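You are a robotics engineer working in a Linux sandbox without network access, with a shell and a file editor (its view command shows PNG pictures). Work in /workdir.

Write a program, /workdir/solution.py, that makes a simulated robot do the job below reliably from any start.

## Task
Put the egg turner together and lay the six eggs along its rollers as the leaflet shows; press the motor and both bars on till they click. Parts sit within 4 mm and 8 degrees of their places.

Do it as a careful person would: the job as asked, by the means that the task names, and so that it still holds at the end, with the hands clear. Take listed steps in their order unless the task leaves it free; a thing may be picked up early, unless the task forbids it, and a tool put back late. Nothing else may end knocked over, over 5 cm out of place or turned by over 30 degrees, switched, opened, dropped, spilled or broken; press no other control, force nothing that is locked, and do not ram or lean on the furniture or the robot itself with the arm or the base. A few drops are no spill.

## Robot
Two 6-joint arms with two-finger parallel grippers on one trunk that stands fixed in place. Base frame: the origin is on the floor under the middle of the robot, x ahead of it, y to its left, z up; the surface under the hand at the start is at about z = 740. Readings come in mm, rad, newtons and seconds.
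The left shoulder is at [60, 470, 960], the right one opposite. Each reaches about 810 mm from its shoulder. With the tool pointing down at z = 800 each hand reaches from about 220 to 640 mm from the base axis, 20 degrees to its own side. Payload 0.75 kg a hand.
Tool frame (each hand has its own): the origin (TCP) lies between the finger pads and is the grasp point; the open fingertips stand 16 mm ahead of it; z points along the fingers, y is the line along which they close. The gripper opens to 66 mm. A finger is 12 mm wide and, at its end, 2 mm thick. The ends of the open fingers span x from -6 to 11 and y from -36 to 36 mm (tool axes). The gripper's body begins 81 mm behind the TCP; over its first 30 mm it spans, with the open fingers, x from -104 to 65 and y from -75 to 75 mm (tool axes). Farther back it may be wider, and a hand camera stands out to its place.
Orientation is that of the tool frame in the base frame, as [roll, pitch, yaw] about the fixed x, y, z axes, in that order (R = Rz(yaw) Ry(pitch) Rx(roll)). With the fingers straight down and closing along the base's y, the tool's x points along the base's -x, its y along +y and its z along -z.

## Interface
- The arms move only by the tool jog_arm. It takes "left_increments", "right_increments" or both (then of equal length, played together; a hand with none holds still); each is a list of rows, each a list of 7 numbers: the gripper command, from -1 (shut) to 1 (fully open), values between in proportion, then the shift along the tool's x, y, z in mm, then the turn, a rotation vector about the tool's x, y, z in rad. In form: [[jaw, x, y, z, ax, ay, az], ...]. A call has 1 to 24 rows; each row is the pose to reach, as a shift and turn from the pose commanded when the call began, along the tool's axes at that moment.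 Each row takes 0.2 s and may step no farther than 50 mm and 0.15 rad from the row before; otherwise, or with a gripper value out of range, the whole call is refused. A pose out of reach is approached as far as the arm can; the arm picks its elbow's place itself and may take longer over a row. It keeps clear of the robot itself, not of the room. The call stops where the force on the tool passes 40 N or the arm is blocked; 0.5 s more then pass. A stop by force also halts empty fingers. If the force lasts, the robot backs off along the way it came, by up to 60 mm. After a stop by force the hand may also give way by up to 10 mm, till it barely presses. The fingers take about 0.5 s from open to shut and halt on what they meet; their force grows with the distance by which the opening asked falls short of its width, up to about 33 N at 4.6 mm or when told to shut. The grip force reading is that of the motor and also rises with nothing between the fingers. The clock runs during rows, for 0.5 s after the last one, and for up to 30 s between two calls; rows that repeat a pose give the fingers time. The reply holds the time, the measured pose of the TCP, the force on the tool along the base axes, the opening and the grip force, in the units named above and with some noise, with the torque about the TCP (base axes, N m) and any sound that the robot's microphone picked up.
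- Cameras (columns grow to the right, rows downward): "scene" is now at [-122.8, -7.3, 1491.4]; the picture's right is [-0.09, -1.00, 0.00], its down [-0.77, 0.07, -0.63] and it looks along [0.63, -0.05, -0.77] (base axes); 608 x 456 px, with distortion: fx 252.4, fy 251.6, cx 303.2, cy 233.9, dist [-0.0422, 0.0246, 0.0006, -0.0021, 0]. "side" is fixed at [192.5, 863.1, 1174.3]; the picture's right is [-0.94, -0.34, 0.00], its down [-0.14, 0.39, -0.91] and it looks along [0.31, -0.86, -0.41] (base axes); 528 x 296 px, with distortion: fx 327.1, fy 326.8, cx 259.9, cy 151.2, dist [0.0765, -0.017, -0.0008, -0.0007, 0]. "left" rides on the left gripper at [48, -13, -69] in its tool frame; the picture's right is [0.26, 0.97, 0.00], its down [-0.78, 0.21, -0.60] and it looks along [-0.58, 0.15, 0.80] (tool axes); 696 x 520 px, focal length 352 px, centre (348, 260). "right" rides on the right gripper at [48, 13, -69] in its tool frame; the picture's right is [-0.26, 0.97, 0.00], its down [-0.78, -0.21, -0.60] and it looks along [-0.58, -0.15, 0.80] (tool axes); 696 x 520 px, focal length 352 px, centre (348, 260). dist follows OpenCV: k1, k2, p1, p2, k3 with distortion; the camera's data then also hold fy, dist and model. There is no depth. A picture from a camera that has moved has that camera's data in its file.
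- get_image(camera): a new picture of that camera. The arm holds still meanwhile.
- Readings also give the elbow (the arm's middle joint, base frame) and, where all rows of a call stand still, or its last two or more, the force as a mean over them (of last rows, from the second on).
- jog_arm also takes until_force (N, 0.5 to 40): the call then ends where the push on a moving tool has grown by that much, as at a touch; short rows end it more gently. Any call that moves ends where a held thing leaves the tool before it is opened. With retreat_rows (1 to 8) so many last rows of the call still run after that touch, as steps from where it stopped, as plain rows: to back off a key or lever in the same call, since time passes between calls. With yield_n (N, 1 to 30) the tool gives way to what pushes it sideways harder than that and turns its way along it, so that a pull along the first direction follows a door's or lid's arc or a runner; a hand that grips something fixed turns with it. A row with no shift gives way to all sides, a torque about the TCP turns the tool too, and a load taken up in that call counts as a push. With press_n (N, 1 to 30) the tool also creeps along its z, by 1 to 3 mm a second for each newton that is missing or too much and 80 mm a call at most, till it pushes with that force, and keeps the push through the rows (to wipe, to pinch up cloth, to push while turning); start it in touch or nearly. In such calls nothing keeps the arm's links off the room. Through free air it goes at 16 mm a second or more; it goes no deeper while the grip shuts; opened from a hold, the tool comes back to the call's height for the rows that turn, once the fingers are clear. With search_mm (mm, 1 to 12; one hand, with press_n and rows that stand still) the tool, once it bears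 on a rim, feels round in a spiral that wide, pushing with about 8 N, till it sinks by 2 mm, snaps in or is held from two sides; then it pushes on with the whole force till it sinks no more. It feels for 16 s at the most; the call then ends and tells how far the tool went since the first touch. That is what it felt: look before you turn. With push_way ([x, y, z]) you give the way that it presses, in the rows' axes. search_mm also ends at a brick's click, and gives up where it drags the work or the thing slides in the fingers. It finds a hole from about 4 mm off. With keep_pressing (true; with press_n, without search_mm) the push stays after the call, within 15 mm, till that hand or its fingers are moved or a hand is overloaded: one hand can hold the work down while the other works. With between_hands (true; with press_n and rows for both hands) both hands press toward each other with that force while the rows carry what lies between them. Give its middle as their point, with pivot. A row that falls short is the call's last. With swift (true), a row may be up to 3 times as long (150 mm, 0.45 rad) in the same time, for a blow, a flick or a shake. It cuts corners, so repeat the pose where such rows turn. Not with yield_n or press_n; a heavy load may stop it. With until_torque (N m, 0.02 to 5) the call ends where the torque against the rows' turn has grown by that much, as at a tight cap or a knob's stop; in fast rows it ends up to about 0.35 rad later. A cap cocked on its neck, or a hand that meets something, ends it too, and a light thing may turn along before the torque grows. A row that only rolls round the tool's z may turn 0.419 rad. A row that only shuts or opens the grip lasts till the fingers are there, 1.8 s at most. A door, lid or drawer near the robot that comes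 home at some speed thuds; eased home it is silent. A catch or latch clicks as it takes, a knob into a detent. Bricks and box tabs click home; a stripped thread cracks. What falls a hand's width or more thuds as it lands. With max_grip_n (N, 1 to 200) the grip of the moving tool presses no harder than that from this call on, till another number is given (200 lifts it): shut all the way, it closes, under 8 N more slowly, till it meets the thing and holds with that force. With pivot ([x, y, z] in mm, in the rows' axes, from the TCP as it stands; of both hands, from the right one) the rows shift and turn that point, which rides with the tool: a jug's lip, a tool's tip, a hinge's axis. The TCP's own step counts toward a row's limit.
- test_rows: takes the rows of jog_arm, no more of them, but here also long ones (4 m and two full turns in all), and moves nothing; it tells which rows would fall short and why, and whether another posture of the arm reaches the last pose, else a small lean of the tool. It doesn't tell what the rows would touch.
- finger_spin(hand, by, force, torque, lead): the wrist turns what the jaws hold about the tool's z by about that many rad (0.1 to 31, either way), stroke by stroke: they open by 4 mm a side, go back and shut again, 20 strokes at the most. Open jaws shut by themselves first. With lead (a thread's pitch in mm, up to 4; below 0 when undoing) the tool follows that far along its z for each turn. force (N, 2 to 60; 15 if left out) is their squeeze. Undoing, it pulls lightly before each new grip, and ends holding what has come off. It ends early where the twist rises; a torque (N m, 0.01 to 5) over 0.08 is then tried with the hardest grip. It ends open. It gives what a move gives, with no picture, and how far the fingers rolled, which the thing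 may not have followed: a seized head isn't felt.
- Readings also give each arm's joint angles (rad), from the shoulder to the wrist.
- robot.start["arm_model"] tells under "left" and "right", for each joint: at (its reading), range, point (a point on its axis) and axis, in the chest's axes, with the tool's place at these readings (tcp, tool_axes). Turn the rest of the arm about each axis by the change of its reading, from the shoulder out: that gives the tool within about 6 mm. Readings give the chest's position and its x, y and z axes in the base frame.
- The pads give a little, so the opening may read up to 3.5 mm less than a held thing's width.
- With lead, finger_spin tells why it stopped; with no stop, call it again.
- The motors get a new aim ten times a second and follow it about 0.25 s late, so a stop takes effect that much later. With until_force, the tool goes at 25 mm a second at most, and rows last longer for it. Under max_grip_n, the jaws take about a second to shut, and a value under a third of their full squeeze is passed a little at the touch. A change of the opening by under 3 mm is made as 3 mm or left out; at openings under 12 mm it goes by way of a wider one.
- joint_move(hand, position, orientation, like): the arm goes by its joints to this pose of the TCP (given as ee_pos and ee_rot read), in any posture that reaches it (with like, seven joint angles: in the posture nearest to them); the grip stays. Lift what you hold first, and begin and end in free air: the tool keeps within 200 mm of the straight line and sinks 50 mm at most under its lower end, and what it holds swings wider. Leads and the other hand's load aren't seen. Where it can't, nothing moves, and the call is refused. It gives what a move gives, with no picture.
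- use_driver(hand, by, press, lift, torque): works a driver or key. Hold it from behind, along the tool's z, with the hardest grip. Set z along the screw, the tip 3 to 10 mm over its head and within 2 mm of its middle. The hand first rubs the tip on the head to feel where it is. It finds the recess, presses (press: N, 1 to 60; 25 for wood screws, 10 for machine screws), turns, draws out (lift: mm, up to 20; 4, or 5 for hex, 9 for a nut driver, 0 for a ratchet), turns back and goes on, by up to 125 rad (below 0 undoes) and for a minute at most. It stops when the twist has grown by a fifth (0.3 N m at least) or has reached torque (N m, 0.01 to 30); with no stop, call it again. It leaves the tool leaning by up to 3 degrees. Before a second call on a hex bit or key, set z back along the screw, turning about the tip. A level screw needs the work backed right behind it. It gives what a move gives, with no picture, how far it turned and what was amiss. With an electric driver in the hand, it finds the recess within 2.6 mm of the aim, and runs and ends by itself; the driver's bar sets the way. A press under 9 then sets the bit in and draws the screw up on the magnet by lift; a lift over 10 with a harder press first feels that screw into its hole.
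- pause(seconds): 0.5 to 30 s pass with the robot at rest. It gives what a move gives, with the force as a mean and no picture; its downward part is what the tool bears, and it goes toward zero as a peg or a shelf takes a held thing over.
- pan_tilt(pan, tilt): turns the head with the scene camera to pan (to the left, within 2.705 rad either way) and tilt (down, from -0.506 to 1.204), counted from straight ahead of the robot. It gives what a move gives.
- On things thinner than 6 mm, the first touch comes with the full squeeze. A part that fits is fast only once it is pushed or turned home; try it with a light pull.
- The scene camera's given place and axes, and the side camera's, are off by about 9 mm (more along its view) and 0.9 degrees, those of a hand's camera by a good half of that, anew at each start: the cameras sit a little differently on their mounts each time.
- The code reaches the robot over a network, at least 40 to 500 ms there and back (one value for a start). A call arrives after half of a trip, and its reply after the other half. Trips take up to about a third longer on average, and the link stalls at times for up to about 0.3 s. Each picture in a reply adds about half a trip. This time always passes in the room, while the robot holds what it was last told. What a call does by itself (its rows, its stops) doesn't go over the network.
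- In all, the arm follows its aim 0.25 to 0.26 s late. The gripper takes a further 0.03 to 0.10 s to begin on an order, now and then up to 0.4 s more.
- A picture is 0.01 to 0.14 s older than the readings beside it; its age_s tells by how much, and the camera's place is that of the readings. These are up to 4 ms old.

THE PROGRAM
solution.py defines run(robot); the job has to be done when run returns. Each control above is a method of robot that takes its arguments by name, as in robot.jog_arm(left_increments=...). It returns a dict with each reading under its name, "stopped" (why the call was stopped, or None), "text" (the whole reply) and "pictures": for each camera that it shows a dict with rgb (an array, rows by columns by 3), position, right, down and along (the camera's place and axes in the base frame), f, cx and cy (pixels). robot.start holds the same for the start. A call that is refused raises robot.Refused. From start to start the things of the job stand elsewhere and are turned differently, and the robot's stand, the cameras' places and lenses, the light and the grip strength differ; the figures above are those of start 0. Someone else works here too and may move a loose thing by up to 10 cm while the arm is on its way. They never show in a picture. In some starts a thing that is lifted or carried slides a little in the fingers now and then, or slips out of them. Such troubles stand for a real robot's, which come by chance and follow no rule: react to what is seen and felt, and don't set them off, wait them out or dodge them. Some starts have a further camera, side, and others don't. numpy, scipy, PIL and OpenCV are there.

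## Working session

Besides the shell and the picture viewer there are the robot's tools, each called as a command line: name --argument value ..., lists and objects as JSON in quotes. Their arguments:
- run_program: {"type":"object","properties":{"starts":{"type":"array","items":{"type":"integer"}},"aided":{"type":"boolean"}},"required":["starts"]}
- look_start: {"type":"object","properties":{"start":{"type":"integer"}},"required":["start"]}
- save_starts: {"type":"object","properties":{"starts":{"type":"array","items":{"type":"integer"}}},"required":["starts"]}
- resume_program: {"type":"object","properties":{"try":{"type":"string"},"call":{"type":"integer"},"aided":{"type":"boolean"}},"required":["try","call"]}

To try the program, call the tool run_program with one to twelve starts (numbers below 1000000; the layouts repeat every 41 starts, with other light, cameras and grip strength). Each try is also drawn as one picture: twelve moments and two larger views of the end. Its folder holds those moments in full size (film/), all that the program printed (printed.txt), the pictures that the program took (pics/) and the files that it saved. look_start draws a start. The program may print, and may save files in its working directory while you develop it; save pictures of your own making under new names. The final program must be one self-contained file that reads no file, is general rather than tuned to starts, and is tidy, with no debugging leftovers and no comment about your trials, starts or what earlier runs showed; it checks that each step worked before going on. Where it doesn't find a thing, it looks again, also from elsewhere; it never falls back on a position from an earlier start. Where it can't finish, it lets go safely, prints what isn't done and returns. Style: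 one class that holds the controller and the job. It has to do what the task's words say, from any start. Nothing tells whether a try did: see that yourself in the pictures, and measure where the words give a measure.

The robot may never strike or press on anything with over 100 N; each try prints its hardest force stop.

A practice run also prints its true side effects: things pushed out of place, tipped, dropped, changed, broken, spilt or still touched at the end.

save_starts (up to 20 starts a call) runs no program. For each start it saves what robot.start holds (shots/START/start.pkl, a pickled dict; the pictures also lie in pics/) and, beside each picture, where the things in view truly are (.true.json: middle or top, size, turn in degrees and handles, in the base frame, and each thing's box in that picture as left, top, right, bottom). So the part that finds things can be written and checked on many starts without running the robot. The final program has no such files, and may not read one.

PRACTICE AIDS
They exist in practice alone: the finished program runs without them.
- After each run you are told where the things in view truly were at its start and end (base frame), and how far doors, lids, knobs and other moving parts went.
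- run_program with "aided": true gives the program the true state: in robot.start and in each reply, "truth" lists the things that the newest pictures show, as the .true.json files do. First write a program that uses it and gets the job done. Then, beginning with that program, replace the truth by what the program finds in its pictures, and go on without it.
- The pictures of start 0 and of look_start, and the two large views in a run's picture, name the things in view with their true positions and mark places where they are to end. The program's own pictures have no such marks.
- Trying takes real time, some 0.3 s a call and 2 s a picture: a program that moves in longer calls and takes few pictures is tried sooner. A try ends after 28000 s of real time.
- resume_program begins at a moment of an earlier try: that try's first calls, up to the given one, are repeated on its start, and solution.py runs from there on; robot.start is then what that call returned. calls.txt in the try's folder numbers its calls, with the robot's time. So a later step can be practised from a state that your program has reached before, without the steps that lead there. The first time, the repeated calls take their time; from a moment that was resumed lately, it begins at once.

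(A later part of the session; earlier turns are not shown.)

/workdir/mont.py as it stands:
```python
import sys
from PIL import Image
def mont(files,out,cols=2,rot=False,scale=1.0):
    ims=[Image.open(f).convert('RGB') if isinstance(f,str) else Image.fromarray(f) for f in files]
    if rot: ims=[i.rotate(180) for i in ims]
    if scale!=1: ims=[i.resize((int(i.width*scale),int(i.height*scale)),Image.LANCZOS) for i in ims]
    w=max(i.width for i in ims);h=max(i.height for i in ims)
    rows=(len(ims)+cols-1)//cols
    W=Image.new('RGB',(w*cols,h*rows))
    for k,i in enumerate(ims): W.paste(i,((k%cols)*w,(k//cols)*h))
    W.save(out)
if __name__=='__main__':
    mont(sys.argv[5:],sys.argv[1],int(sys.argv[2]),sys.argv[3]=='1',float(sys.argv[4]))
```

```bash
cd /workdir && cat src/e_colour.py src/f_kinds.py src/g_ground.py
```

```text
# ---------------------------------------------------------------- colour maps (0 to 1)

def ramp(value, low, high):
    return np.clip((value - low) / (high - low), 0, 1)


PLAIN_COLOURS = {
    "finger": lambda r, g, b: np.exp(-(np.maximum(r, np.maximum(g, b)) / 58) ** 2),
    "yellow": lambda r, g, b: ramp(1 - b / g, 0.45, 0.6) * ramp(g / r, 0.55, 0.65) * ramp(r / g, 0.8, 0.9),
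    "red": lambda r, g, b: ramp(r / g, 1.8, 2.4) * ramp(b / g, 0.55, 0.68),
    "green": lambda r, g, b: ramp(g / r, 1.1, 1.25) * ramp(g / b, 1.0, 1.1),
    "blue": lambda r, g, b: ramp(b / r, 1.2, 1.45) * ramp(b / g, 1.05, 1.2),
}
# These go by the logarithms of brightness, red over green and blue over green, each compared with the table's.
TABLE_COLOURS = {
    "white": lambda light, red, blue: ramp(blue - red, 0.28, 0.45) * ramp(blue - red, 0.9, 0.75) * ramp(light, 0, 0.45),
    "black": lambda light, red, blue: ramp(blue - red, 0.2, 0.4) * ramp(blue - red, 0.9, 0.75),
    "shell": lambda light, red, blue: ramp(red - blue, 0.04, 0.17) * ramp(red, 0.45, 0.3) * ramp(red, -0.04, 0.04)
    * ramp(light, -0.1, 0.25),
    "wood": lambda light, red, blue: ramp(light, 0.2, 0.5) * ramp(blue, 0.14, 0.04) * ramp(blue, -0.55, -0.35)
    * ramp(red, 0.04, -0.04) * ramp(red, -0.4, -0.25),
}


def table_colour(view, shades):
    """The shades of the bare table: the darker part of all that is brown, seen steeply and in front of the robot."""
    spots = np.mgrid[4:SIZE[0]:8, 4:SIZE[1]:8].reshape(2, -1).T
    ground = on_plane(view, spots, TABLE)
    found = shades[spots[:, 1], spots[:, 0]]
    found = found[(view.blocked[spots[:, 1], spots[:, 0]] == 0) & (np.abs(ground[:, 0] - 480) < 240)
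                  & (unit(view.camera[:3, 3] - ground)[:, 2] > 0.55)
                  & (np.abs(found[:, 1] - 0.33) < 0.17) & (np.abs(found[:, 2] + 0.36) < 0.2)]
    if len(found) < 30:
        return np.array([4.3, 0.32, -0.36], np.float32)
    return np.median(found[found[:, 0] <= np.percentile(found[:, 0], 30) + 0.4], 0)


def colour_map(view, name):
    if name not in view.maps:
        red, green, blue = cv2.split(cv2.GaussianBlur(view.rgb.astype(np.float32), (0, 0), 0.8) + 4)
        if name in PLAIN_COLOURS:
            view.maps[name] = PLAIN_COLOURS[name](red, green, blue)
        else:
            shades = np.log(np.dstack([green, red / green, blue / green]))
            view.maps[name] = TABLE_COLOURS[name](*cv2.split(shades - table_colour(view, shades)))
    return view.maps[name]


def tint(view, name):
    """The slopes of a colour's map."""
    if (name, "slopes") not in view.maps:
        view.maps[name, "slopes"] = slopes(colour_map(view, name) * 100, 1.2)
    return view.maps[name, "slopes"]


def blobs(view, name, least):
    """Pixel lists of the patches of a colour, largest first."""
    mask = ((colour_map(view, name) > 0.5) & (view.blocked == 0)).astype(np.uint8)
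    count, labels, stats, _ = cv2.connectedComponentsWithStats(mask)
    order = [k for k in np.argsort(-stats[:, 4]) if k and stats[k, 4] >= least]
    return [np.argwhere(labels == k)[:, ::-1].astype(float) for k in order]


def on_plane(view, spots, height):
    rays = np.concatenate([(spots - CENTRE) / FOCAL, np.ones_like(spots[..., :1])], -1) @ view.camera[:3, :3].T
    return view.camera[:3, 3] + rays * (height - view.camera[2, 3]) / np.minimum(rays[..., 2:], -0.05)


# ---------------------------------------------------------------- the kinds of part and how to take them

def pitched(degrees):
    return spin(Y * np.radians(degrees))


def grips(point, closing, leans, depth, width, cost=0.0, lean_cost=0.0, pointing=-Z):
    """Grasps whose fingertips reach depth beyond point, leaning about the closing line, with the camera either side."""
    found = []
    for lean, side in product(leans, (-1, 1)):
        ahead, across = spin(closing * np.radians(lean)) @ pointing, side * closing
        axes = np.c_[np.cross(across, ahead), across, ahead]
        found.append(Record(at=pose(point + ahead * depth - axes @ PAD, axes), width=width,
                            cost=cost + lean_cost * (lean / 30) ** 2))
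    return found


def kind(name, model, colour, seats, grasps, rests, engage, most_drop, **options):
    """Rests are the poses in which a part lies on the table. It meets its seat from engage mm above it."""
    defaults = dict(round=False, flip=None, force=200, clicks=False, least_drop=0.5, yaw_step=30, middle=np.zeros(3))
    own = Record(name=name, model=model, colour=colour, seats=seats, grasps=grasps, rests=rests, engage=engage,
                 most_drop=most_drop, **{**defaults, **options})
    rolls = [pose(axes=spin(X * roll)) for roll in np.radians(np.arange(0, 360, 7.5) if own.round else [0])]
    own.turns = np.array(rolls + ([own.flip @ roll for roll in rolls] if own.flip is not None else []))
    return own


HALF_TURN = pose(axes=spin(Z * np.pi))
IDLER = kind(
    "idler gear", shape(rod(-13.3, 13.3, 3.85), rod(-5.4, 5.4, 14.7)), "red",
    seats=[pose((GEAR_LINE, y, AXLE_HEIGHT)) for y in SLOTS[1::2]],
    grasps=grips(np.zeros(3), X, [0], -5.5, 11) + grips(np.zeros(3), Y, range(-50, 51, 10), 2.5, 27, 0.8, 0.1),
    rests=[pose(Z * 13.4), pose(Z * 12.4, pitched(49))], engage=23, most_drop=13, round=True, flip=HALF_TURN, yaw_step=20)
ROLLER = kind(
    "roller", build_roller(), "white",
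    seats=[pose((GEAR_LINE - 76.1, y, AXLE_HEIGHT)) for y in SLOTS[::2]],
    grasps=[grasp for x, leans in ((10, [0]), (-26, [0]), (18, [-15, 15]), (-34, [-15, 15]), (25, [-30, 30]),
                                   (-41, [-30, 30]), (38, [0]), (-54, [0]))
            for grasp in grips(X * x, Y, leans, 5, 28, (x / 45) ** 2, 0.3)],
    rests=[pose(Z * 18), pose(Z * AXLE_HEIGHT)], engage=24, most_drop=8, round=True, yaw_step=5)
MOTOR = kind(
    "motor", build_motor(), "black",
    seats=[pose((91.8, MOTOR_SLOT, FLOOR))],
    grasps=grips(Z * 29, Y, range(-40, 41, 10), 4, 44, 0, 0.2) + grips(Z * 34, X, range(-30, 31, 10), 2, 34, 0.8, 0.2),
    rests=[pose()], engage=29, most_drop=2, clicks=True, yaw_step=20, middle=Z * 25)
GEAR_BAR, FRONT_BAR = (kind(
    name, build_bar(half_width, pegs), colour,
    seats=[pose(np.mean(pegs, 0))],
    grasps=[grasp for y in (0, -20, 20, -40, 40, -56, 56) for lean in range(-40, 41, 10)
            for grasp in grips(np.array([0, y, 4.5 + abs(lean) / 12]), X, [lean], 0, 2 * half_width, (y / 35) ** 2, 0.2)],
    rests=[pose()], engage=12, most_drop=2, flip=HALF_TURN, clicks=True, yaw_step=4, middle=Z * 10)
    for name, half_width, pegs, colour in (("wide bar", 15, FAR_PEGS, "green"), ("narrow bar", 8.1, NEAR_PEGS, "blue")))
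THERMOMETER = kind(
    "thermometer", shape(rod(-25, 0, 3.9), lathe([(0, 19.8), (11, 19.8), (12, 19)])), "white",
    seats=[upright(*TUBE, 34)],
    grasps=grips(X * 6, Y, range(0, 181, 10), 3.5, 40, pointing=-X),
    rests=[upright(0, 0, 25), pose(Z * 12, pitched(90)), pose(Z * 20), pose(Z * 16.8, pitched(-33))],
    engage=26, most_drop=14, round=True, middle=X * 6)
EGG = kind(
    "egg", build_egg(), "shell",
    seats=[pose((x, y, 47)) for x in (7.3, -58.4) for y in SLOTS[1::2]],
    grasps=grips(X * -3, Y, range(-50, 51, 10), 4, 40, 0, 0.3),
    rests=[pose(Z * 19.8)], engage=14, most_drop=6, round=True, force=9, least_drop=1.5)
KINDS = (IDLER, ROLLER, MOTOR, GEAR_BAR, FRONT_BAR, THERMOMETER, EGG)
FRAME_KIND = kind("frame", FRAME, "yellow", [], [], [pose()], 0, 0, yaw_step=5, middle=Z * FLOOR)
HOLDERS_KIND = kind("holders", HOLDERS, "wood", [], [], [pose()], 0, 0, yaw_step=360, middle=Z * FLOOR)


def upturned(own, at):
    """Of the poses that a round part shows alike, the one whose z is nearest to up."""
    return pose(at[:3, 3], along(at[:3, 0], Z if abs(at[2, 0]) < 0.95 else -X)) if own.round else at


def misfit(own, at, goal):
    """The step from a part's pose to the nearest pose that looks like the goal."""
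    steps = [offset(at, end) for end in ([goal] if own.flip is None else [goal, goal @ own.flip])]
    if own.round:
        ways = [goal[:3, 0]] if own.flip is None else [goal[:3, 0], -goal[:3, 0]]
        steps = [np.r_[steps[0][:3], unit(np.cross(at[:3, 0], way)) * np.arccos(np.clip(at[:3, 0] @ way, -1, 1))] for way in ways]
    return min(steps, key=lambda step: np.linalg.norm(step[3:]))


# ---------------------------------------------------------------- the table seen from above

CORNER, EXTENT = np.array([120.0, -950.0]), (800, 1900)
CELL = 2.0
CELLS = np.mgrid[:EXTENT[0]:CELL, :EXTENT[1]:CELL].transpose(1, 2, 0) + CORNER


def footprint(model, at, size=CELLS.shape[:2], corner=CORNER):
    mask = np.zeros(size, np.uint8)
    for hull in model.hulls:
        polygon = cv2.convexHull(((apply(at, hull)[:, :2] - corner) / CELL)[:, ::-1].astype(np.float32))
        cv2.fillConvexPoly(mask, np.round(polygon * 8).astype(np.int32), 1, shift=3)
    return mask


def disc(radius):
    return cv2.getStructuringElement(cv2.MORPH_ELLIPSE if radius < 12 else cv2.MORPH_RECT, (2 * radius + 1,) * 2)


def mosaic(views, colour, height):
    """How much each place on a level plane shows a colour, in the views that look down on it most steeply."""
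    places = np.dstack([CELLS, np.full(CELLS.shape[:2], height)]).astype(np.float32)
    total, weights = 0, 0.004
    for view in views:
        ahead = apply(inverse(view.camera).astype(np.float32), places)
        spots = pixels(ahead)
        steep = (view.camera[2, 3] - height) / np.linalg.norm(ahead, axis=2)
        weight = (sample(view.blocked, spots) == 0) * steep ** 8
        total, weights = total + weight * sample(colour_map(view, colour), spots), weights + weight
    return (total / weights).astype(np.float32)


def tall_things(views, beyond):
    """The height of what stands at the back of the table: the leaning leaflet and the basket."""
    heights = np.zeros(CELLS.shape[:2], np.float32)
    for colour, blur, slope, top in (("white", 1, 1.9, 330), ("wood", 3, 100, 135)):
        mask = ((cv2.GaussianBlur(mosaic(views, colour, TABLE), (0, 0), blur) > 0.5 / blur ** 0.7)
                & (CELLS[..., 0] > beyond)).astype(np.uint8)
        closed = cv2.morphologyEx(mask, cv2.MORPH_CLOSE, disc(2))
        outlines = cv2.findContours(closed, cv2.RETR_EXTERNAL, cv2.CHAIN_APPROX_SIMPLE)[0]
        solid = cv2.morphologyEx(cv2.drawContours(mask * 0, outlines, -1, 1, -1), cv2.MORPH_OPEN, disc(11))
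        for outer in cv2.findContours(solid, cv2.RETR_EXTERNAL, cv2.CHAIN_APPROX_SIMPLE)[0]:
            if cv2.contourArea(outer) > 2500:
                body = cv2.fillConvexPoly(mask * 0, cv2.convexHull(outer), 1)
                heights = np.maximum(heights, np.minimum(body.cumsum(0) * CELL * slope, top) * body.any(0))
    return heights.astype(np.float32)


def top_of(model, at):
    """The upper side of a shape on a millimetre grid: (slices, heights) for each of its pieces."""
    back = inverse(at)
    for hull, faces in zip(model.hulls, model.solids.faces):
        corners = apply(at, hull)[:, :2] - CORNER
        low, high = np.maximum(corners.min(0).astype(int), 0), np.minimum(corners.max(0).astype(int) + 2, EXTENT)
        if (high > low).all():
            faces = faces[faces[:, 3] > -999] @ back
            places = np.mgrid[low[0]:high[0], low[1]:high[1]].transpose(1, 2, 0) + CORNER
            rises = np.where(np.abs(faces[:, 2]) < 1e-4, 1e-4, faces[:, 2])
            levels = -(places @ faces[:, :2].T + faces[:, 3] - 0.05) / rises
            top, bottom = levels[..., rises > 0].min(2), levels[..., rises < 0].max(2)
            yield np.s_[low[0]:high[0], low[1]:high[1]], np.where(top >= bottom, top, 0)


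class Ground:
    """The height of everything on the table; what is above it can be reached and left straight up."""

    def __init__(self, tall, things):
        heights = cv2.resize(tall, EXTENT[::-1], interpolation=cv2.INTER_NEAREST) + np.float32(TABLE)
        for thing in things:
            if thing.drawn is None or thing.drawn[0] is not thing.at:
                thing.drawn = thing.at, list(top_of(thing.kind.model, thing.at))
            for cells, top in thing.drawn[1]:
                heights[cells] = np.maximum(heights[cells], top)
        self.maps = {0: heights}

    def under(self, places, margin):
        if margin not in self.maps:
            self.maps[margin] = cv2.dilate(self.maps[0], disc(margin))
        cells = np.clip((places[..., :2] - CORNER + 0.5).astype(int), 0, np.array(EXTENT) - 1)
        return self.maps[margin][cells[..., 0], cells[..., 1]]

    def lift(self, poses, points, margin):
        """How far each pose must rise for its points to pass over all that is within margin of them."""
        places = points @ poses[:, :3, :3].transpose(0, 2, 1) + poses[:, None, :3, 3]
        return (self.under(places, margin) - places[..., 2]).max(1)


# ---------------------------------------------------------------- finding things

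def thing_of(own, at):
    return Record(kind=own, at=at, drawn=None, failures=0, pressed=False)


def best_views(views, own, at, most=3):
    """The views that show the most of a thing, and the most steeply."""
    points = apply(at, own.model.corners[::max(1, len(own.model.corners) // 60)])

    def worth(view):
        ahead = apply(inverse(view.camera), points)
        free = (sample(view.blocked, pixels(ahead)) == 0) & (ahead[:, 2] > 10)
        return free.mean() ** 2 * unit(view.camera[:3, 3] - at[:3, 3])[2] ** 3

    ranked = sorted(((worth(view), k) for k, view in enumerate(views)), reverse=True)
    return [views[k] for value, k in ranked if value > 0.25 * ranked[0][0] and views[k].hand == views[ranked[0][1]].hand][:most]


def near(things, own, at):
    """The shapes and poses of the things that may hide parts of this one."""
    size = np.linalg.norm(own.model.corners, axis=1).max()
    return [(other.kind.model, other.at) for other in things
            if distance(other.kind.model.solids, apply(inverse(other.at), at[None, :3, 3]), size + 30)[0] < size + 25]


def merit(own, result):
    """A fit's score, less what it loses for sinking into the table or for showing too little."""
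    sunk = TABLE - 6 - apply(result.at, own.model.corners)[:, 2].min()
    return result.score * min(1, result.count / 20) - max(sunk, 0) / 25


def identify(own, guesses, views, others):
    """Fit a part from each of several guessed poses, and keep the best."""
    loose = (8, 8, 5, 0.02, 0.04, 0.3)
    scale = min(350 / np.linalg.norm(views[0].camera[:3, 3] - guesses[0][:3, 3]), 2.5)
    results = []
    for guess in guesses:
        axes = along(guess[:3, 0] * [1, 1, 0] + 1e-6 * X)
        rough = fit(own.model, guess, views[:1], loose, (int(9 * scale), int(4 * scale)), others, own.colour, axes)
        results.append((fit(own.model, rough.at, views[:1], loose, (4, 3), others, axes=axes, prior=guess), guess, axes))
    results.sort(key=lambda entry: -merit(own, entry[0]))
    loose = (10, 10, 7, 0.03, 0.06, 0.4)
    finer = []
    for result, guess, axes in results[:4]:
        finer.append(fit(own.model, result.at, views, loose, (6, 3, 3), others, axes=axes, prior=guess))
        finer[-1].score = (merit(own, finer[-1]) + merit(own, result)) / 2
    return max(finer, key=lambda result: result.score)


def lying(own):
    """All the ways in which a part may lie, with its middle over the origin."""
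    yaws = np.radians(np.arange(0, 360, own.yaw_step))
    poses = [pose(axes=spin(Z * yaw)) @ rest for rest in own.rests
             for yaw in (yaws[:1] if own.round and abs(rest[2, 0]) > 0.99 else
                         yaws[yaws < np.pi] if own.flip is not None and abs(rest[2, 0]) < 0.01 else yaws)]
    return [shifted(at, apply(at, own.middle) * [-1, -1, 0] + Z * TABLE) for at in poses]


def search(own, wanted, views, things, allowed):
    """Find up to wanted parts of a kind: by their outline in the mosaic of their colour, then by their edges."""
    poses = lying(own)
    heights = [apply(at, own.middle)[2] for at in poses]
    mosaics = {height: mosaic(views, own.colour, height + 3) for height in set(np.round(heights))}
    half = int(np.linalg.norm(own.model.corners, axis=1).max() / CELL) + 8
    taken = sum((footprint(thing.kind.model, thing.at) for thing in things if thing.kind.seats), 1 - allowed) > 0
    scores = []
    for at, height in zip(poses, np.round(heights)):
        inside = footprint(own.model, at, (2 * half + 1,) * 2, -half * CELL)
        ring = cv2.dilate(inside, disc(5)) - cv2.dilate(inside, disc(1))
        score = cv2.filter2D(mosaics[height] * ~taken, -1, inside / inside.sum() - 0.7 * ring / ring.sum())
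        scores.append(np.clip(score * 250, 0, 255).astype(np.uint8))
    scores = np.array(scores)
    peaks, found = scores.max(0) * allowed, []
    for _ in range(wanted + 5):
        row, column = np.unravel_index(peaks.argmax(), peaks.shape)
        if len(found) == wanted or peaks[row, column] < 50:
            break
        low = np.maximum([row - 5, column - 5], 0)
        window = scores[:, low[0]:row + 6, low[1]:column + 6]
        tops = window.max((1, 2))
        guesses = [shifted(poses[k], [*CELLS[tuple(low + np.unravel_index(window[k].argmax(), window[k].shape))], 0])
                   for k in np.argsort(-tops.astype(int))[:8 if half > 40 else 28] if tops[k] > 0.6 * tops.max()]
        seeing = best_views(views, own, guesses[0])
        result = identify(own, guesses, seeing, near(things + found, own, guesses[0])) if seeing else None
        at = guesses[0]
        if result and result.score > 0.6:
            at = upturned(own, result.at)
            found.append(thing_of(own, at))
            found[-1].note = (peaks[row, column], result.score)
        else:
            REJECTS.append((own.name, at[:3, 3], peaks[row, column], result and result.score))
        peaks[cv2.dilate(footprint(own.model, at), disc(7)) > 0] = 0
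    return found
REJECTS = []
```

```bash
cd /workdir && cat src/m_arm.py; cat solution.py
```

```text
# ---------------------------------------------------------------- controller and job

def leaning(tilt, toward, heading):
    """Tool axes: fingers down with the camera's side toward heading, then tilted toward an azimuth."""
    return spin(np.array([np.sin(toward), -np.cos(toward), 0]) * tilt) @ spin(Z * heading) @ np.diag([1.0, -1, -1])


ATTITUDES = np.array([pose(axes=leaning(*np.radians(angles))) for angles in product(
    range(0, 46, 9), range(0, 360, 30), range(0, 360, 15)) if angles[0] or not angles[1]])
CLEAR_HEIGHT = TABLE + 125


class Trouble(Exception):
    """A step did not work out."""


class EggTurner:
    def __init__(self, robot):
        self.robot = robot
        self.arms = {hand: Record(zero=np.zeros(6), mount=MOUNT[hand], sense=np.zeros(6), learned=np.zeros((2, 6)),
                                  jaw=1.0, held=None, command=None) for hand in HANDS}
        self.frame = None
        self.sounds = ""
        self.take_readings(robot.start)

    # ------------------------------------------------------------ moving

    def take_readings(self, reply):
        for hand, arm in self.arms.items():
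            axes = Rotation.from_euler("xyz", reply[f"{hand}_ee_rot"]).as_matrix()
            arm.read = backward(hand, pose(reply[f"{hand}_ee_pos"], axes))
            arm.opening = reply[f"{hand}_grip_width"]
            arm.force = np.array(reply.get(f"{hand}_mean force", reply[f"{hand}_ft_force"]))

    def tool(self, hand):
        """Where the tool truly is."""
        return forward(hand, self.arms[hand].read + self.arms[hand].zero)

    def take_command(self, hand):
        """Make the commanded pose a known one by a short joint move in free air."""
        arm = self.arms[hand]
        joints = arm.read - np.eye(6)[1] * 0.04
        at = forward(hand, joints)
        self.take_readings(self.robot.joint_move(
            hand=hand, position=at[:3, 3].tolist(), orientation=Rotation.from_matrix(at[:3, :3]).as_euler("xyz").tolist(),
            like=np.insert(joints, 2, 0).tolist()))
        arm.command = joints

    def play(self, hand, commands, **options):
        """Send joint commands as rows of tool poses. Returns whether they all ran."""
        arm = self.arms[hand]
        rows = []
        for start, end in zip([arm.command, *commands], commands):
            end = np.clip(end, LOWEST, HIGHEST)
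            start = rows[-1] if rows else start
            step = jacobian(hand, (start + end) / 2) @ (end - start)
            count = int(max(np.linalg.norm(step[:3]) / 44, np.linalg.norm(step[3:]) / 0.135, np.abs(end - start).max() / 0.2))
            rows += list(np.linspace(start, end, count + 2)[1:])
        for batch in np.array_split(rows, (len(rows) + 23) // 24):
            back = inverse(forward(hand, arm.command))
            steps = [back @ forward(hand, joints) for joints in batch]
            increments = [[arm.jaw, *step[:3, 3].tolist(), *turn_of(step).tolist()] for step in steps]
            reply = self.robot.jog_arm(**{f"{hand}_increments": increments}, **options)
            self.take_readings(reply)
            self.sounds += reply["text"].lower()
            arm.command = arm.read.copy() if reply["stopped"] else batch[-1]
            if reply["stopped"]:
                return False
        return True

    def follow(self, hand, path, touch=False):
        """Follow true joint angles, allowing for sag and friction, and learn from where the arm comes to rest."""
        arm = self.arms[hand]
        last, commands = arm.read, []

        def command_for(joints):
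            share = (arm.sense + 1) / 2
            return joints - lag(hand, joints, arm.sense) - share * arm.learned[1] - (1 - share) * arm.learned[0]

        path = np.array(path) - arm.zero
        early = path[min(2, len(path) - 1)] - last
        sense = np.clip(arm.sense + early / 0.004, -1, 1)
        if abs(sense[1] - arm.sense[1]) > 1:
            arm.sense = sense
            commands.append(command_for(last))
        for joints in path:
            arm.sense = np.clip(arm.sense + (joints - last) / 0.004, -1, 1)
            commands.append(command_for(joints))
            last = joints
        if not self.play(hand, commands + commands[-1:]):
            raise Trouble(f"the {hand} arm was stopped")
        if not touch:
            miss = np.clip(arm.read - last, -0.012, 0.012) * 0.75
            miss[1] *= abs(arm.sense[1]) > 0.9
            share = np.array([1 - arm.sense, 1 + arm.sense]) / 2
            arm.learned = np.clip(arm.learned + miss * share / (share ** 2).sum(0), -0.02, 0.02)

    def glide(self, hand, target, speed=12.0, touch=False):
        """Move in a straight line, by at most speed mm a row, and slow down at the end."""
        start = self.tool(hand)
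        step = offset(start, target)
        length = max(np.linalg.norm(step[:3]), 150 * np.linalg.norm(step[3:]), 0.01)
        left = [0.0]
        while left[-1] + min(speed, 1.2 + 0.5 * left[-1]) < length:
            left.append(left[-1] + min(speed, 1.2 + 0.5 * left[-1]))
        path = backward(hand, np.array([nudged(start, step * (1 - rest / length)) for rest in left[::-1]]))
        if np.isnan(path).any():
            raise Trouble(f"the {hand} arm cannot reach that far")
        self.follow(hand, path, touch)

    def travel(self, hand, target):
        """Swing through free air to a pose, never sinking below the straight line."""
        arm = self.arms[hand]
        start, end = arm.read + arm.zero, backward(hand, target)
        count = int(np.abs(end - start) @ [14, 10, 8, 5, 5, 6]) + 3
        shares = np.linspace(0, 1, count + 1)[1:]
        shares = 0.4 * shares + 0.6 * (1 - np.cos(np.pi * shares)) / 2
        path = []
        for share, height in zip(shares, np.interp(shares, (0, 1), (self.tool(hand)[2, 3], target[2, 3]))):
            joints = start + (end - start) * share
            at = forward(hand, joints)
            raised = backward(hand, shifted(at, Z * max(height - at[2, 3], 0)))
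            path.append(joints if np.isnan(raised).any() else raised)
        arm.learned *= 0.6
        self.follow(hand, path)

    def rise(self, hand, height):
        """Lift straight up, drawing in toward the shoulder where the arm is too short for that."""
        now = self.tool(hand)
        if now[2, 3] < height - 5:
            self.glide(hand, self.above(hand, now, height), speed=20)

    @staticmethod
    def above(hand, at, height):
        at = shifted(at, Z * max(height - at[2, 3], 0))
        inward = unit((SHOULDER[hand] - at[:3, 3]) * [1, 1, 0])
        for _ in range(40):
            if backward(hand, at)[2] > 0.4:
                break
            at = shifted(at, inward * 3)
        return at

    def go(self, hand, target):
        """Go to a pose over the top of everything on the table."""
        self.park(HANDS[hand == "left"])
        self.rise(hand, CLEAR_HEIGHT)
        self.travel(hand, self.above(hand, target, CLEAR_HEIGHT))
        if target[2, 3] < CLEAR_HEIGHT:
            self.glide(hand, target, speed=20)

    def park(self, hand):
        rest = pose((300, np.sign(SHOULDER[hand][1]) * 500, TABLE + 250), leaning(0, 0, np.pi))
        if np.linalg.norm(self.tool(hand)[:3, 3] - rest[:3, 3]) > 60:
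            self.rise(hand, CLEAR_HEIGHT)
            self.travel(hand, rest)

    # ------------------------------------------------------------ looking

    def look(self, hand):
        arm = self.arms[hand]
        picture = self.robot.get_image(camera=hand)["pictures"][hand]
        axes = Rotation.from_matrix(np.c_[picture["right"], picture["down"], picture["along"]]).as_matrix()
        arm.read = backward(hand, pose(picture["position"], axes) @ inverse(MOUNT[hand]))
        blocked = silhouette(fingers(round(arm.opening)), inverse(arm.mount), grow=4)
        view = make_view(picture["rgb"], self.tool(hand) @ arm.mount, blocked)
        view.hand, view.read = hand, arm.read
        return view

    def vantage(self, hand, target, away, wish):
        """A tool pose near the wished attitude from which the target shows above the fingers."""
        spot = apply(self.arms[hand].mount, unit(np.array([0, -0.42, 1])) * away)
        tools = ATTITUDES.copy()
        tools[:, :3, 3] = target - ATTITUDES[:, :3, :3] @ spot
        tools[:, 2, 3] = np.maximum(tools[:, 2, 3], CLEAR_HEIGHT)
        cost = strain(hand, tools) + 3 * (3 - np.einsum("nij,ij->n", tools[:, :3, :3], wish))
        if not np.isfinite(cost.min()):
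            nearer = target + 20 * unit((SHOULDER[hand] - target) * [1, 1, 0])
            return self.vantage(hand, nearer, away, wish)
        return tools[cost.argmin()]

    # ------------------------------------------------------------ calibration

    def calibrate_mount(self, hand, views):
        """Find how the camera sits on the gripper from where it sees the open fingers."""
        model, found = fingers(round(self.arms[hand].opening)), []
        loose = (5, 5, 6, 0.006, 0.006, 0.006)
        for view in views:
            bare = make_view(view.rgb, MOUNT[hand])
            starts = [np.eye(4), *(pose(way * 7) for way in (X, -X, Z, -Z))] if not found else [found[-1].at]
            tries = [fit(model, start, [bare], loose, (40, 20, 10), colour="finger", prior=np.eye(4)).at
                     for start in starts] + starts
            best = max((fit(model, at, [bare], loose, (10, 5, 3), prior=np.eye(4)) for at in tries), key=lambda r: r.score)
            if best.score > 0.8:
                found.append(best)
        if found:
            self.arms[hand].mount = inverse(screw(np.median([offset(np.eye(4), r.at) for r in found], 0))) @ MOUNT[hand]
        return bool(found)

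    @staticmethod
    def find_frame(view, near=None):
        """Fit the frame to a picture from afar, starting at its yellow patch and at an earlier guess."""
        starts = [] if near is None else [near]
        for patch in blobs(view, "yellow", 6000)[:1]:
            corners = on_plane(view, cv2.convexHull(patch.astype(np.float32))[:, 0], TABLE + 15)
            starts.append(pose([*(corners.min(0) + corners.max(0))[:2] / 2, TABLE]))
        results = [Record(score=0, at=near)]
        for start in starts:
            rough = fit(FRAME, start, [view], (25, 25, 15, 0.1, 0.1, 0.1), (80, 60, 40, 20, 10), colour="yellow")
            results.append(fit(FRAME, rough.at, [view], (10, 10, 10, 0.05, 0.05, 0.05), (8, 4, 3)))
        return max(results, key=lambda r: r.score)

    def solve_arms(self, sightings):
        """Find the joints' zero errors and the frame's place that agree with all sightings of the frame."""
        def frame_at(values):
            return pose((*values[12:14], TABLE), spin(Z * values[14]))

        def misses(values):
            out = [values[:12] / 0.05, values[14:] / 0.03]
            for hand, read, seen, weight in sightings:
                camera = forward(hand, read + values[6 * HANDS.index(hand):][:6]) @ self.arms[hand].mount
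                out.append(weight @ offset(frame_at(values), camera @ seen))
            return np.concatenate(out)

        start = np.r_[self.arms["left"].zero, self.arms["right"].zero, self.frame[:2, 3], 0]
        values = least_squares(misses, start, loss="soft_l1", x_scale="jac").x
        self.arms["left"].zero, self.arms["right"].zero, self.frame = values[:6], values[6:12], frame_at(values)

    def calibrate(self):
        """Let each hand look at the frame from several sides, and correct its readings by what it sees."""
        sightings = []
        for hand in HANDS:
            self.take_command(hand)
        for hand in HANDS[::-1]:
            side, views, good = np.sign(SHOULDER[hand][1]), [], 0
            for shift in (0, 150, -150):
                self.go(hand, self.vantage(hand, np.array([470, side * 40 + shift, TABLE]), 340, leaning(0, 0, side * 1.9)))
                views.append(self.look(hand))
                if self.calibrate_mount(hand, views):
                    views[-1].camera = self.tool(hand) @ self.arms[hand].mount
                    views[-1].blocked = silhouette(fingers(FULL_OPENING), inverse(self.arms[hand].mount), grow=4)
                found = self.find_frame(views[-1], self.frame)
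                if found.at is not None:
                    self.frame = self.frame if sightings else pose((*found.at[:2, 3], TABLE))
                    break
            else:
                raise Trouble("the frame is not to be seen")
            stations = ((330, 0, 0, 110), (300, 20, -60, 180), (230, 20, 0, 45), (200, 25, -100, 120),
                        (210, 0, 0, 200), (190, 30, -20, 150), (280, 10, 0, 70), (260, 10, -60, 150))
            for away, tilt, toward, heading in stations:
                wish = leaning(*np.radians([tilt, side * toward, side * heading]))
                self.go(hand, self.vantage(hand, self.frame[:3, 3] + Y * side * (330 - away) / 3, away, wish))
                view = self.look(hand)
                views.append(view)
                found = self.find_frame(view, self.frame)
                if found.score > 0.68:
                    spread = np.linalg.inv(found.information) + np.diag([0.3] * 3 + [0.001] * 3) ** 2
                    sightings.append((hand, view.read, inverse(view.camera) @ found.at,
                                      np.linalg.cholesky(np.linalg.inv(spread)).T))
                    self.solve_arms(sightings)
                    good += 1
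                if good == 6:
                    break
            if good < 3 or not self.calibrate_mount(hand, views):
                raise Trouble(f"the {hand} camera could not be calibrated")
            self.solve_arms(sightings)
import sys; sys.path.insert(0,'/workdir')
from dv import *
import lib
def run(robot):
    e=EggTurner(robot);V=[];look=e.look;tag=['cal']
    def lk(h):
        v=look(h);V.append(dict(tag=tag[0],hand=h,read=v.read,rgb=cv2.imencode('.png',v.rgb)[1],opening=e.arms[h].opening));return v
    e.look=lk;ff=e.find_frame;S=[]
    def f2(v,n=None):
        r=ff(v,n);S.append(round(r.score,2));return r
    e.find_frame=f2
    try:
        t=time.time();e.calibrate();print(round(time.time()-t),e.frame[:3,3],np.array(S))
        tag[0]='survey'
        spots=[e.frame[:3,3]+[35,120*k,0] for k in range(-4,6)]
        for h in('left','right'):
            side=np.sign(SHOULDER[h][1])
            for p in sorted([p for p in spots if side*p[1]>-70],key=lambda p:side*p[1]):
                e.go(h,e.vantage(h,p,370,leaning(.25,side*np.pi/2,side*np.pi/2)));e.look(h)
    finally:
        pickle.dump(dict(views=V,arms=e.arms and {h:(a.zero,a.mount) for h,a in e.arms.items()},frame=e.frame),open('data.pkl','wb'))
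```

View /workdir/start0/pics/000_scene.png

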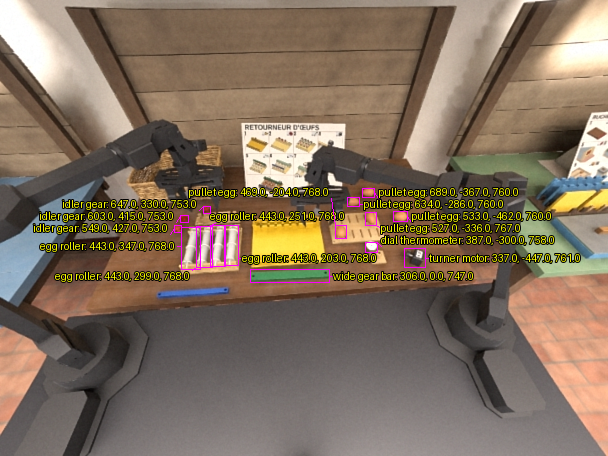

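```bash
cd /workdir && cat dv.py ld.py dt.py truth.py; ls v | head -100; ls runs
```

```text
import pickle,numpy as np,cv2,time
from lib import *
from mont import mont
np.set_printoptions(precision=2,suppress=True,linewidth=170)
def draw(view,items,s=1.0,gamma=.7,crop=None,others=()):
    im=cv2.resize((255*(view.rgb/255.)**gamma).astype(np.uint8),None,fx=s,fy=s,interpolation=cv2.INTER_CUBIC)
    allu=[]
    for m,at in items:
        l=contour(m,at,view,others,most=100000);u=(l.spots+.5)*s-.5;t=l.normals[:,::-1]*[1,-1];allu.append(u)
        for a,b in zip(u,t): cv2.line(im,tuple(np.round((a-b*1.2)*16).astype(int).tolist()),tuple(np.round((a+b*1.2)*16).astype(int).tolist()),(0,60,255) if im[int(a[1]),int(a[0])].sum()>250 else (0,255,255),1,cv2.LINE_AA,4)
    if crop:
        u=np.concatenate(allu); c=((u.min(0)+u.max(0))/2).astype(int) if len(u) else np.array([348*s,260*s],int)
        x=int(np.clip(c[0]-crop//2,0,im.shape[1]-crop));y=int(np.clip(c[1]-crop//2,0,im.shape[0]-crop));im=im[y:y+crop,x:x+crop]
    return np.ascontiguousarray(im)
def label(im,t): cv2.putText(im,str(t),(4,18),0,.55,(0,0,0),3);cv2.putText(im,str(t),(4,18),0,.55,(255,255,255),1);return im
def ba(make,g,free,obs,reach,its=3,prior=1.,loose=(30,30,30,.3,.3,.3),verbose=True):
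    """obs: list of dict(view, at, key, pre=fn(g) optional, make optional). Observations with the same key share a pose correction (in camera axes)."""
    keys=sorted({o['key'] for o in obs});n=len(free)+6*len(keys);M=[]
    cache={}
    def mod(o,k):
        kk=(o.get('arg'),k)
        if kk not in cache:
            gg=g if k is None else {**g,k:g[k]+1e-2}
            cache[kk]=make(gg,o['arg']) if 'arg' in o else make(gg)
        return cache[kk]
    for o in obs:
        v=o['view'];m=mod(o,None);l=contour(m,o['at'],v,o.get('others',()),most=2000)
        if len(l.index)<8: continue
        w,s=edge_profiles(v,l,reach);ah=apply(l.seen,l.points);J=[]
        P0=outline(m,l.eye)[0]
        for k in free:
            P=outline(mod(o,k),l.eye)[0]
            if len(P)!=len(P0): J.append(np.zeros(len(ah)));continue
            d=P[l.index]-l.points; d[np.linalg.norm(d,axis=1)>1.5]=0
            J.append(((pixels(apply(l.seen,l.points+d))-l.spots)*l.normals).sum(1)/1e-2)
        push=np.c_[l.normals,-(l.normals*ah[:,:2]).sum(1)/ah[:,2]]*FOCAL/ah[:,2:]
        J=np.c_[np.array(J).T.reshape(len(ah),-1),push,np.cross(ah-[0,0,100],push)]
        M.append((np.r_[np.arange(len(free)),len(free)+6*keys.index(o['key'])+np.arange(6)].astype(int),J,w,s,o))
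    x=np.zeros(n);K=np.diag(np.r_[np.full(len(free),prior),np.tile(1/np.square(loose),len(keys))])
    for sp in np.geomspace(reach/1.6,max(reach/4,.8),8):
        H=K.copy();b=-K@x;sc=[]
        for ix,J,w,s,o in M:
            now=J@x[ix];t,wt=matches(w,s,now,sp);H[np.ix_(ix,ix)]+=J.T@(J*wt[:,None]);b[ix]+=J.T@(wt*(t-now))
            o['score']=np.minimum((s*(np.abs(w-now[:,None])<1.3)).max(1)/.3,1).mean();sc.append(o['score'])
        x+=np.linalg.solve(H,b)
    for o in obs:
        d=x[len(free)+6*keys.index(o['key']):][:6];C=o['view'].camera@pose((0,0,100));o['at']=C@screw(d)@inverse(C)@o['at']
    g={**g,**{k:g[k]+x[i] for i,k in enumerate(free)}}
    if verbose:print(reach,round(np.mean(sc),3),{k:round(float(g[k]),2) for k in free})
    return g
MOUNT={'left':pose((49.5,-12.7,-69.9),Rotation.from_matrix(np.array([[.2565,.9666,0],[-.7753,.206,-.597],[-.5772,.153,.8022]]).T).as_matrix()),
'right':pose((48.3,13.2,-69.9),Rotation.from_matrix(np.array([[-.2552,.9669,0],[-.7758,-.2046,-.5969],[-.5771,-.1528,.8022]]).T).as_matrix())}
from dv import *
def load(path):
    D=pickle.load(open(path,'rb'));V=[]
    for d in D['views']:
        h=d['hand'];z,m=D['arms'][h]
        rgb=cv2.imdecode(d['rgb'],1)
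        v=Record(rgb=rgb,camera=forward(h,d['read']+z)@m,hand=h,tag=d['tag'],opening=d['opening'],mount=m,other=d.get('other'),read=d['read'])
        V.append(v)
    return D,V
def full(v):
    w=make_view(v.rgb,v.camera,silhouette(fingers(round(v.opening)),inverse(v.mount),grow=4));w.hand=v.hand;w.tag=v.tag;w.mount=v.mount;w.opening=v.opening;return w
def show(ims,name,cols=3):
    h=max(i.shape[0] for i in ims);w=max(i.shape[1] for i in ims);rows=(len(ims)+cols-1)//cols
    o=np.zeros((rows*h,cols*w,3),np.uint8)
    for k,i in enumerate(ims):o[k//cols*h:][:i.shape[0],k%cols*w:][:,:i.shape[1]]=i
    cv2.imwrite('/workdir/v/'+name+'.png',o[...,::-1])
def gam(r,g=.7): return (255*(r/255.)**g).astype(np.uint8)
def ba2(make,g,free,objs,reach,prior=.3,loose=(30,30,30,.3,.3,.3),verbose=True,vs=(.4,.002)):
    """objs: list of dict(at, views, others, loose). shared world pose, small per-view corrections"""
    nf=len(free);n=nf+sum(6+6*len(o['views']) for o in objs);M=[];ms=[make(g)]+[make({**g,k:g[k]+1e-2}) for k in free];K=[np.full(nf,prior)];p=nf
    for o in objs:
        o['ix']=p;p+=6;K.append(1/np.square(o.get('loose',loose)));o.setdefault('corr',[np.zeros(6) for v in o['views']])
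        for v,c in zip(o['views'],o['corr']):
            K.append(1/np.square([vs[0]]*3+[vs[1]]*3));at=nudged(o['at'],c)
            l=contour(ms[0],at,v,o.get('others',()),most=2000);p+=6
            if len(l.index)<8: continue
            w,s=edge_profiles(v,l,reach);ah=apply(l.seen,l.points);J=[];P0=outline(ms[0],l.eye)[0]
            for m in ms[1:]:
                P=outline(m,l.eye)[0]
                if len(P)!=len(P0): J.append(np.zeros(len(ah)));continue
                d=P[l.index]-l.points; d[np.linalg.norm(d,axis=1)>.5]=0
                J.append(((pixels(apply(l.seen,l.points+d))-l.spots)*l.normals).sum(1)/1e-2)
            push=np.c_[l.normals,-(l.normals*ah[:,:2]).sum(1)/ah[:,2]]*FOCAL/ah[:,2:]@v.camera[:3,:3].T
            R=np.c_[push,np.cross(apply(at,l.points)-at[:3,3],push)]
            M.append((np.r_[np.arange(nf),o['ix']+np.arange(6),p-6+np.arange(6)].astype(int),np.c_[np.array(J).T.reshape(len(ah),-1),R,R],w,s))
    K=np.concatenate(K);x=np.zeros(n);x0=np.zeros(n)
    for o in objs: x0[o['ix']+6:][:6*len(o['views'])]=np.concatenate(o['corr'])
    for sp in np.geomspace(reach/1.6,max(reach/4,.8),8):
        H=np.diag(K);b=-K*(x+x0);sc=[]
        for ix,J,w,s in M:
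            now=J@x[ix];t,wt=matches(w,s,now,sp);wt=wt/4;H[np.ix_(ix,ix)]+=J.T@(J*wt[:,None]);b[ix]+=J.T@(wt*(t-now))
            sc.append(np.minimum((s*(np.abs(w-now[:,None])<1.3)).max(1)/.3,1).mean())
        x+=np.linalg.solve(H,b)
    for o in objs:
        o['at']=nudged(o['at'],x[o['ix']:][:6]);o['corr']=list((x+x0)[o['ix']+6:][:6*len(o['views'])].reshape(-1,6))
    g={**g,**{k:g[k]+x[i] for i,k in enumerate(free)}}
    if verbose:print(reach,round(np.mean(sc),3),{k:round(float(g[k]),2) for k in free})
    return g
def yaw(d): return spin(Z*np.radians(d))
def overlay(make,g,objs,name,s=2,crop=380,cols=5,n=5):
    m=make(g);show([draw(v,[(m,nudged(o['at'],c))],s,.6,crop) for o in objs for v,c in list(zip(o['views'],o['corr']))[:n]],name,cols)
from ld import *
from truth import truth
import sys,lib
SETS=[('011',s) for s in (0,4,7,9,14,19,26,29)]+[('010',2),('010',15)]
def detect(run,s,verbose=True):
    D,V=load(f'runs/{run}_start{s}/data.pkl');S=[full(v) for v in V if v.tag=='survey'];f=D['frame'];f[2,3]-=.4
    for v in S: v.camera[2,3]-=.4
    f[2,3]=740
    t0=time.time();tall=tall_things(S,f[0,3]+170)
    things=[thing_of(FRAME_KIND,f)];allowed=(tall==0)&(CELLS[...,0]>f[0,3]-240)&(abs(CELLS[...,1]-f[1,3])<680)
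    things+=search(HOLDERS_KIND,1,S,things,allowed)
    for k in (GEAR_BAR,FRONT_BAR,ROLLER,EGG,IDLER,MOTOR,THERMOMETER): things+=search(k,len(k.seats),S,things,allowed)
    off=f[:3,3]-[466 if f[0,3]>440 else 416,round(f[1,3]/50)*50,740];T=truth(s);out=[]
    for t in things[1:]:
        c=apply(t.at,np.array({'motor':(-11,0,21),'thermometer':(-6.5,0,0),'wide bar':(0,0,7.5)}.get(t.kind.name,(0,0,0))))-off
        b=min(T,key=lambda u:np.linalg.norm(c-u['centre']));d=c-b['centre']
        dy=(np.degrees(np.arctan2(t.at[1,0],t.at[0,0]))-b['yaw']-90+180)%360-180
        out.append('%s[%d %.2f|%s %d p%d]'%(t.kind.name[:3],*t.note,'' if t.kind.name in('holders','narrow bar') else ','.join('%d'%x for x in d.round()),dy,np.degrees(np.arcsin(t.at[2,0]))))
    print(s,len(things),'%.0fs'%(time.time()-t0),*out,'\n   REJ',[(n,p.round()[:2].tolist(),int(a),round(float(b or 0),2)) for n,p,a,b in lib.REJECTS]);lib.REJECTS.clear()
    pickle.dump(([(t.kind.name,t.at) for t in things],tall),open(f'v/scene{s}.pkl','wb'))
    return S,things,tall
if __name__=='__main__':
    ims=[]
    for run,s in SETS:
        if len(sys.argv)>1 and str(s) not in sys.argv[1:]: continue
        S,things,tall=detect(run,s);g=Ground(tall,things).maps[0]
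        ims.append(cv2.resize(cv2.applyColorMap(np.clip((g-740)*3,0,255).astype(np.uint8),cv2.COLORMAP_TURBO)[::-1,::-1][:,250:-250],None,fx=.45,fy=.45))
    show(ims,'a',3)
import json,glob
def truth(i):
    seen={}
    for f in sorted(glob.glob(f'/workdir/shots/{i}/pics/*.true.json')):
        for t in json.load(open(f))['things']:
            seen[(t['name'],tuple(t['centre']))]=t
    return [t for k,t in sorted(seen.items())]
a.png
b.png
o0.png
o1.png
o2.png
o3.png
o4.png
scene0.pkl
scene14.pkl
scene15.pkl
scene19.pkl
scene2.pkl
scene26.pkl
scene29.pkl
scene4.pkl
scene7.pkl
scene9.pkl
scenes0.png
scenes1.png
scenes2.png
scenes3.png
sight.pkl
sv15.png
sv2.png
003_start0
004_start1
005_start2
006_start0
006_start4
007_start0
008_start0
009_start0
010_start15
010_start2
011_start0
011_start14
011_start19
011_start26
011_start29
011_start4
011_start7
011_start9
```

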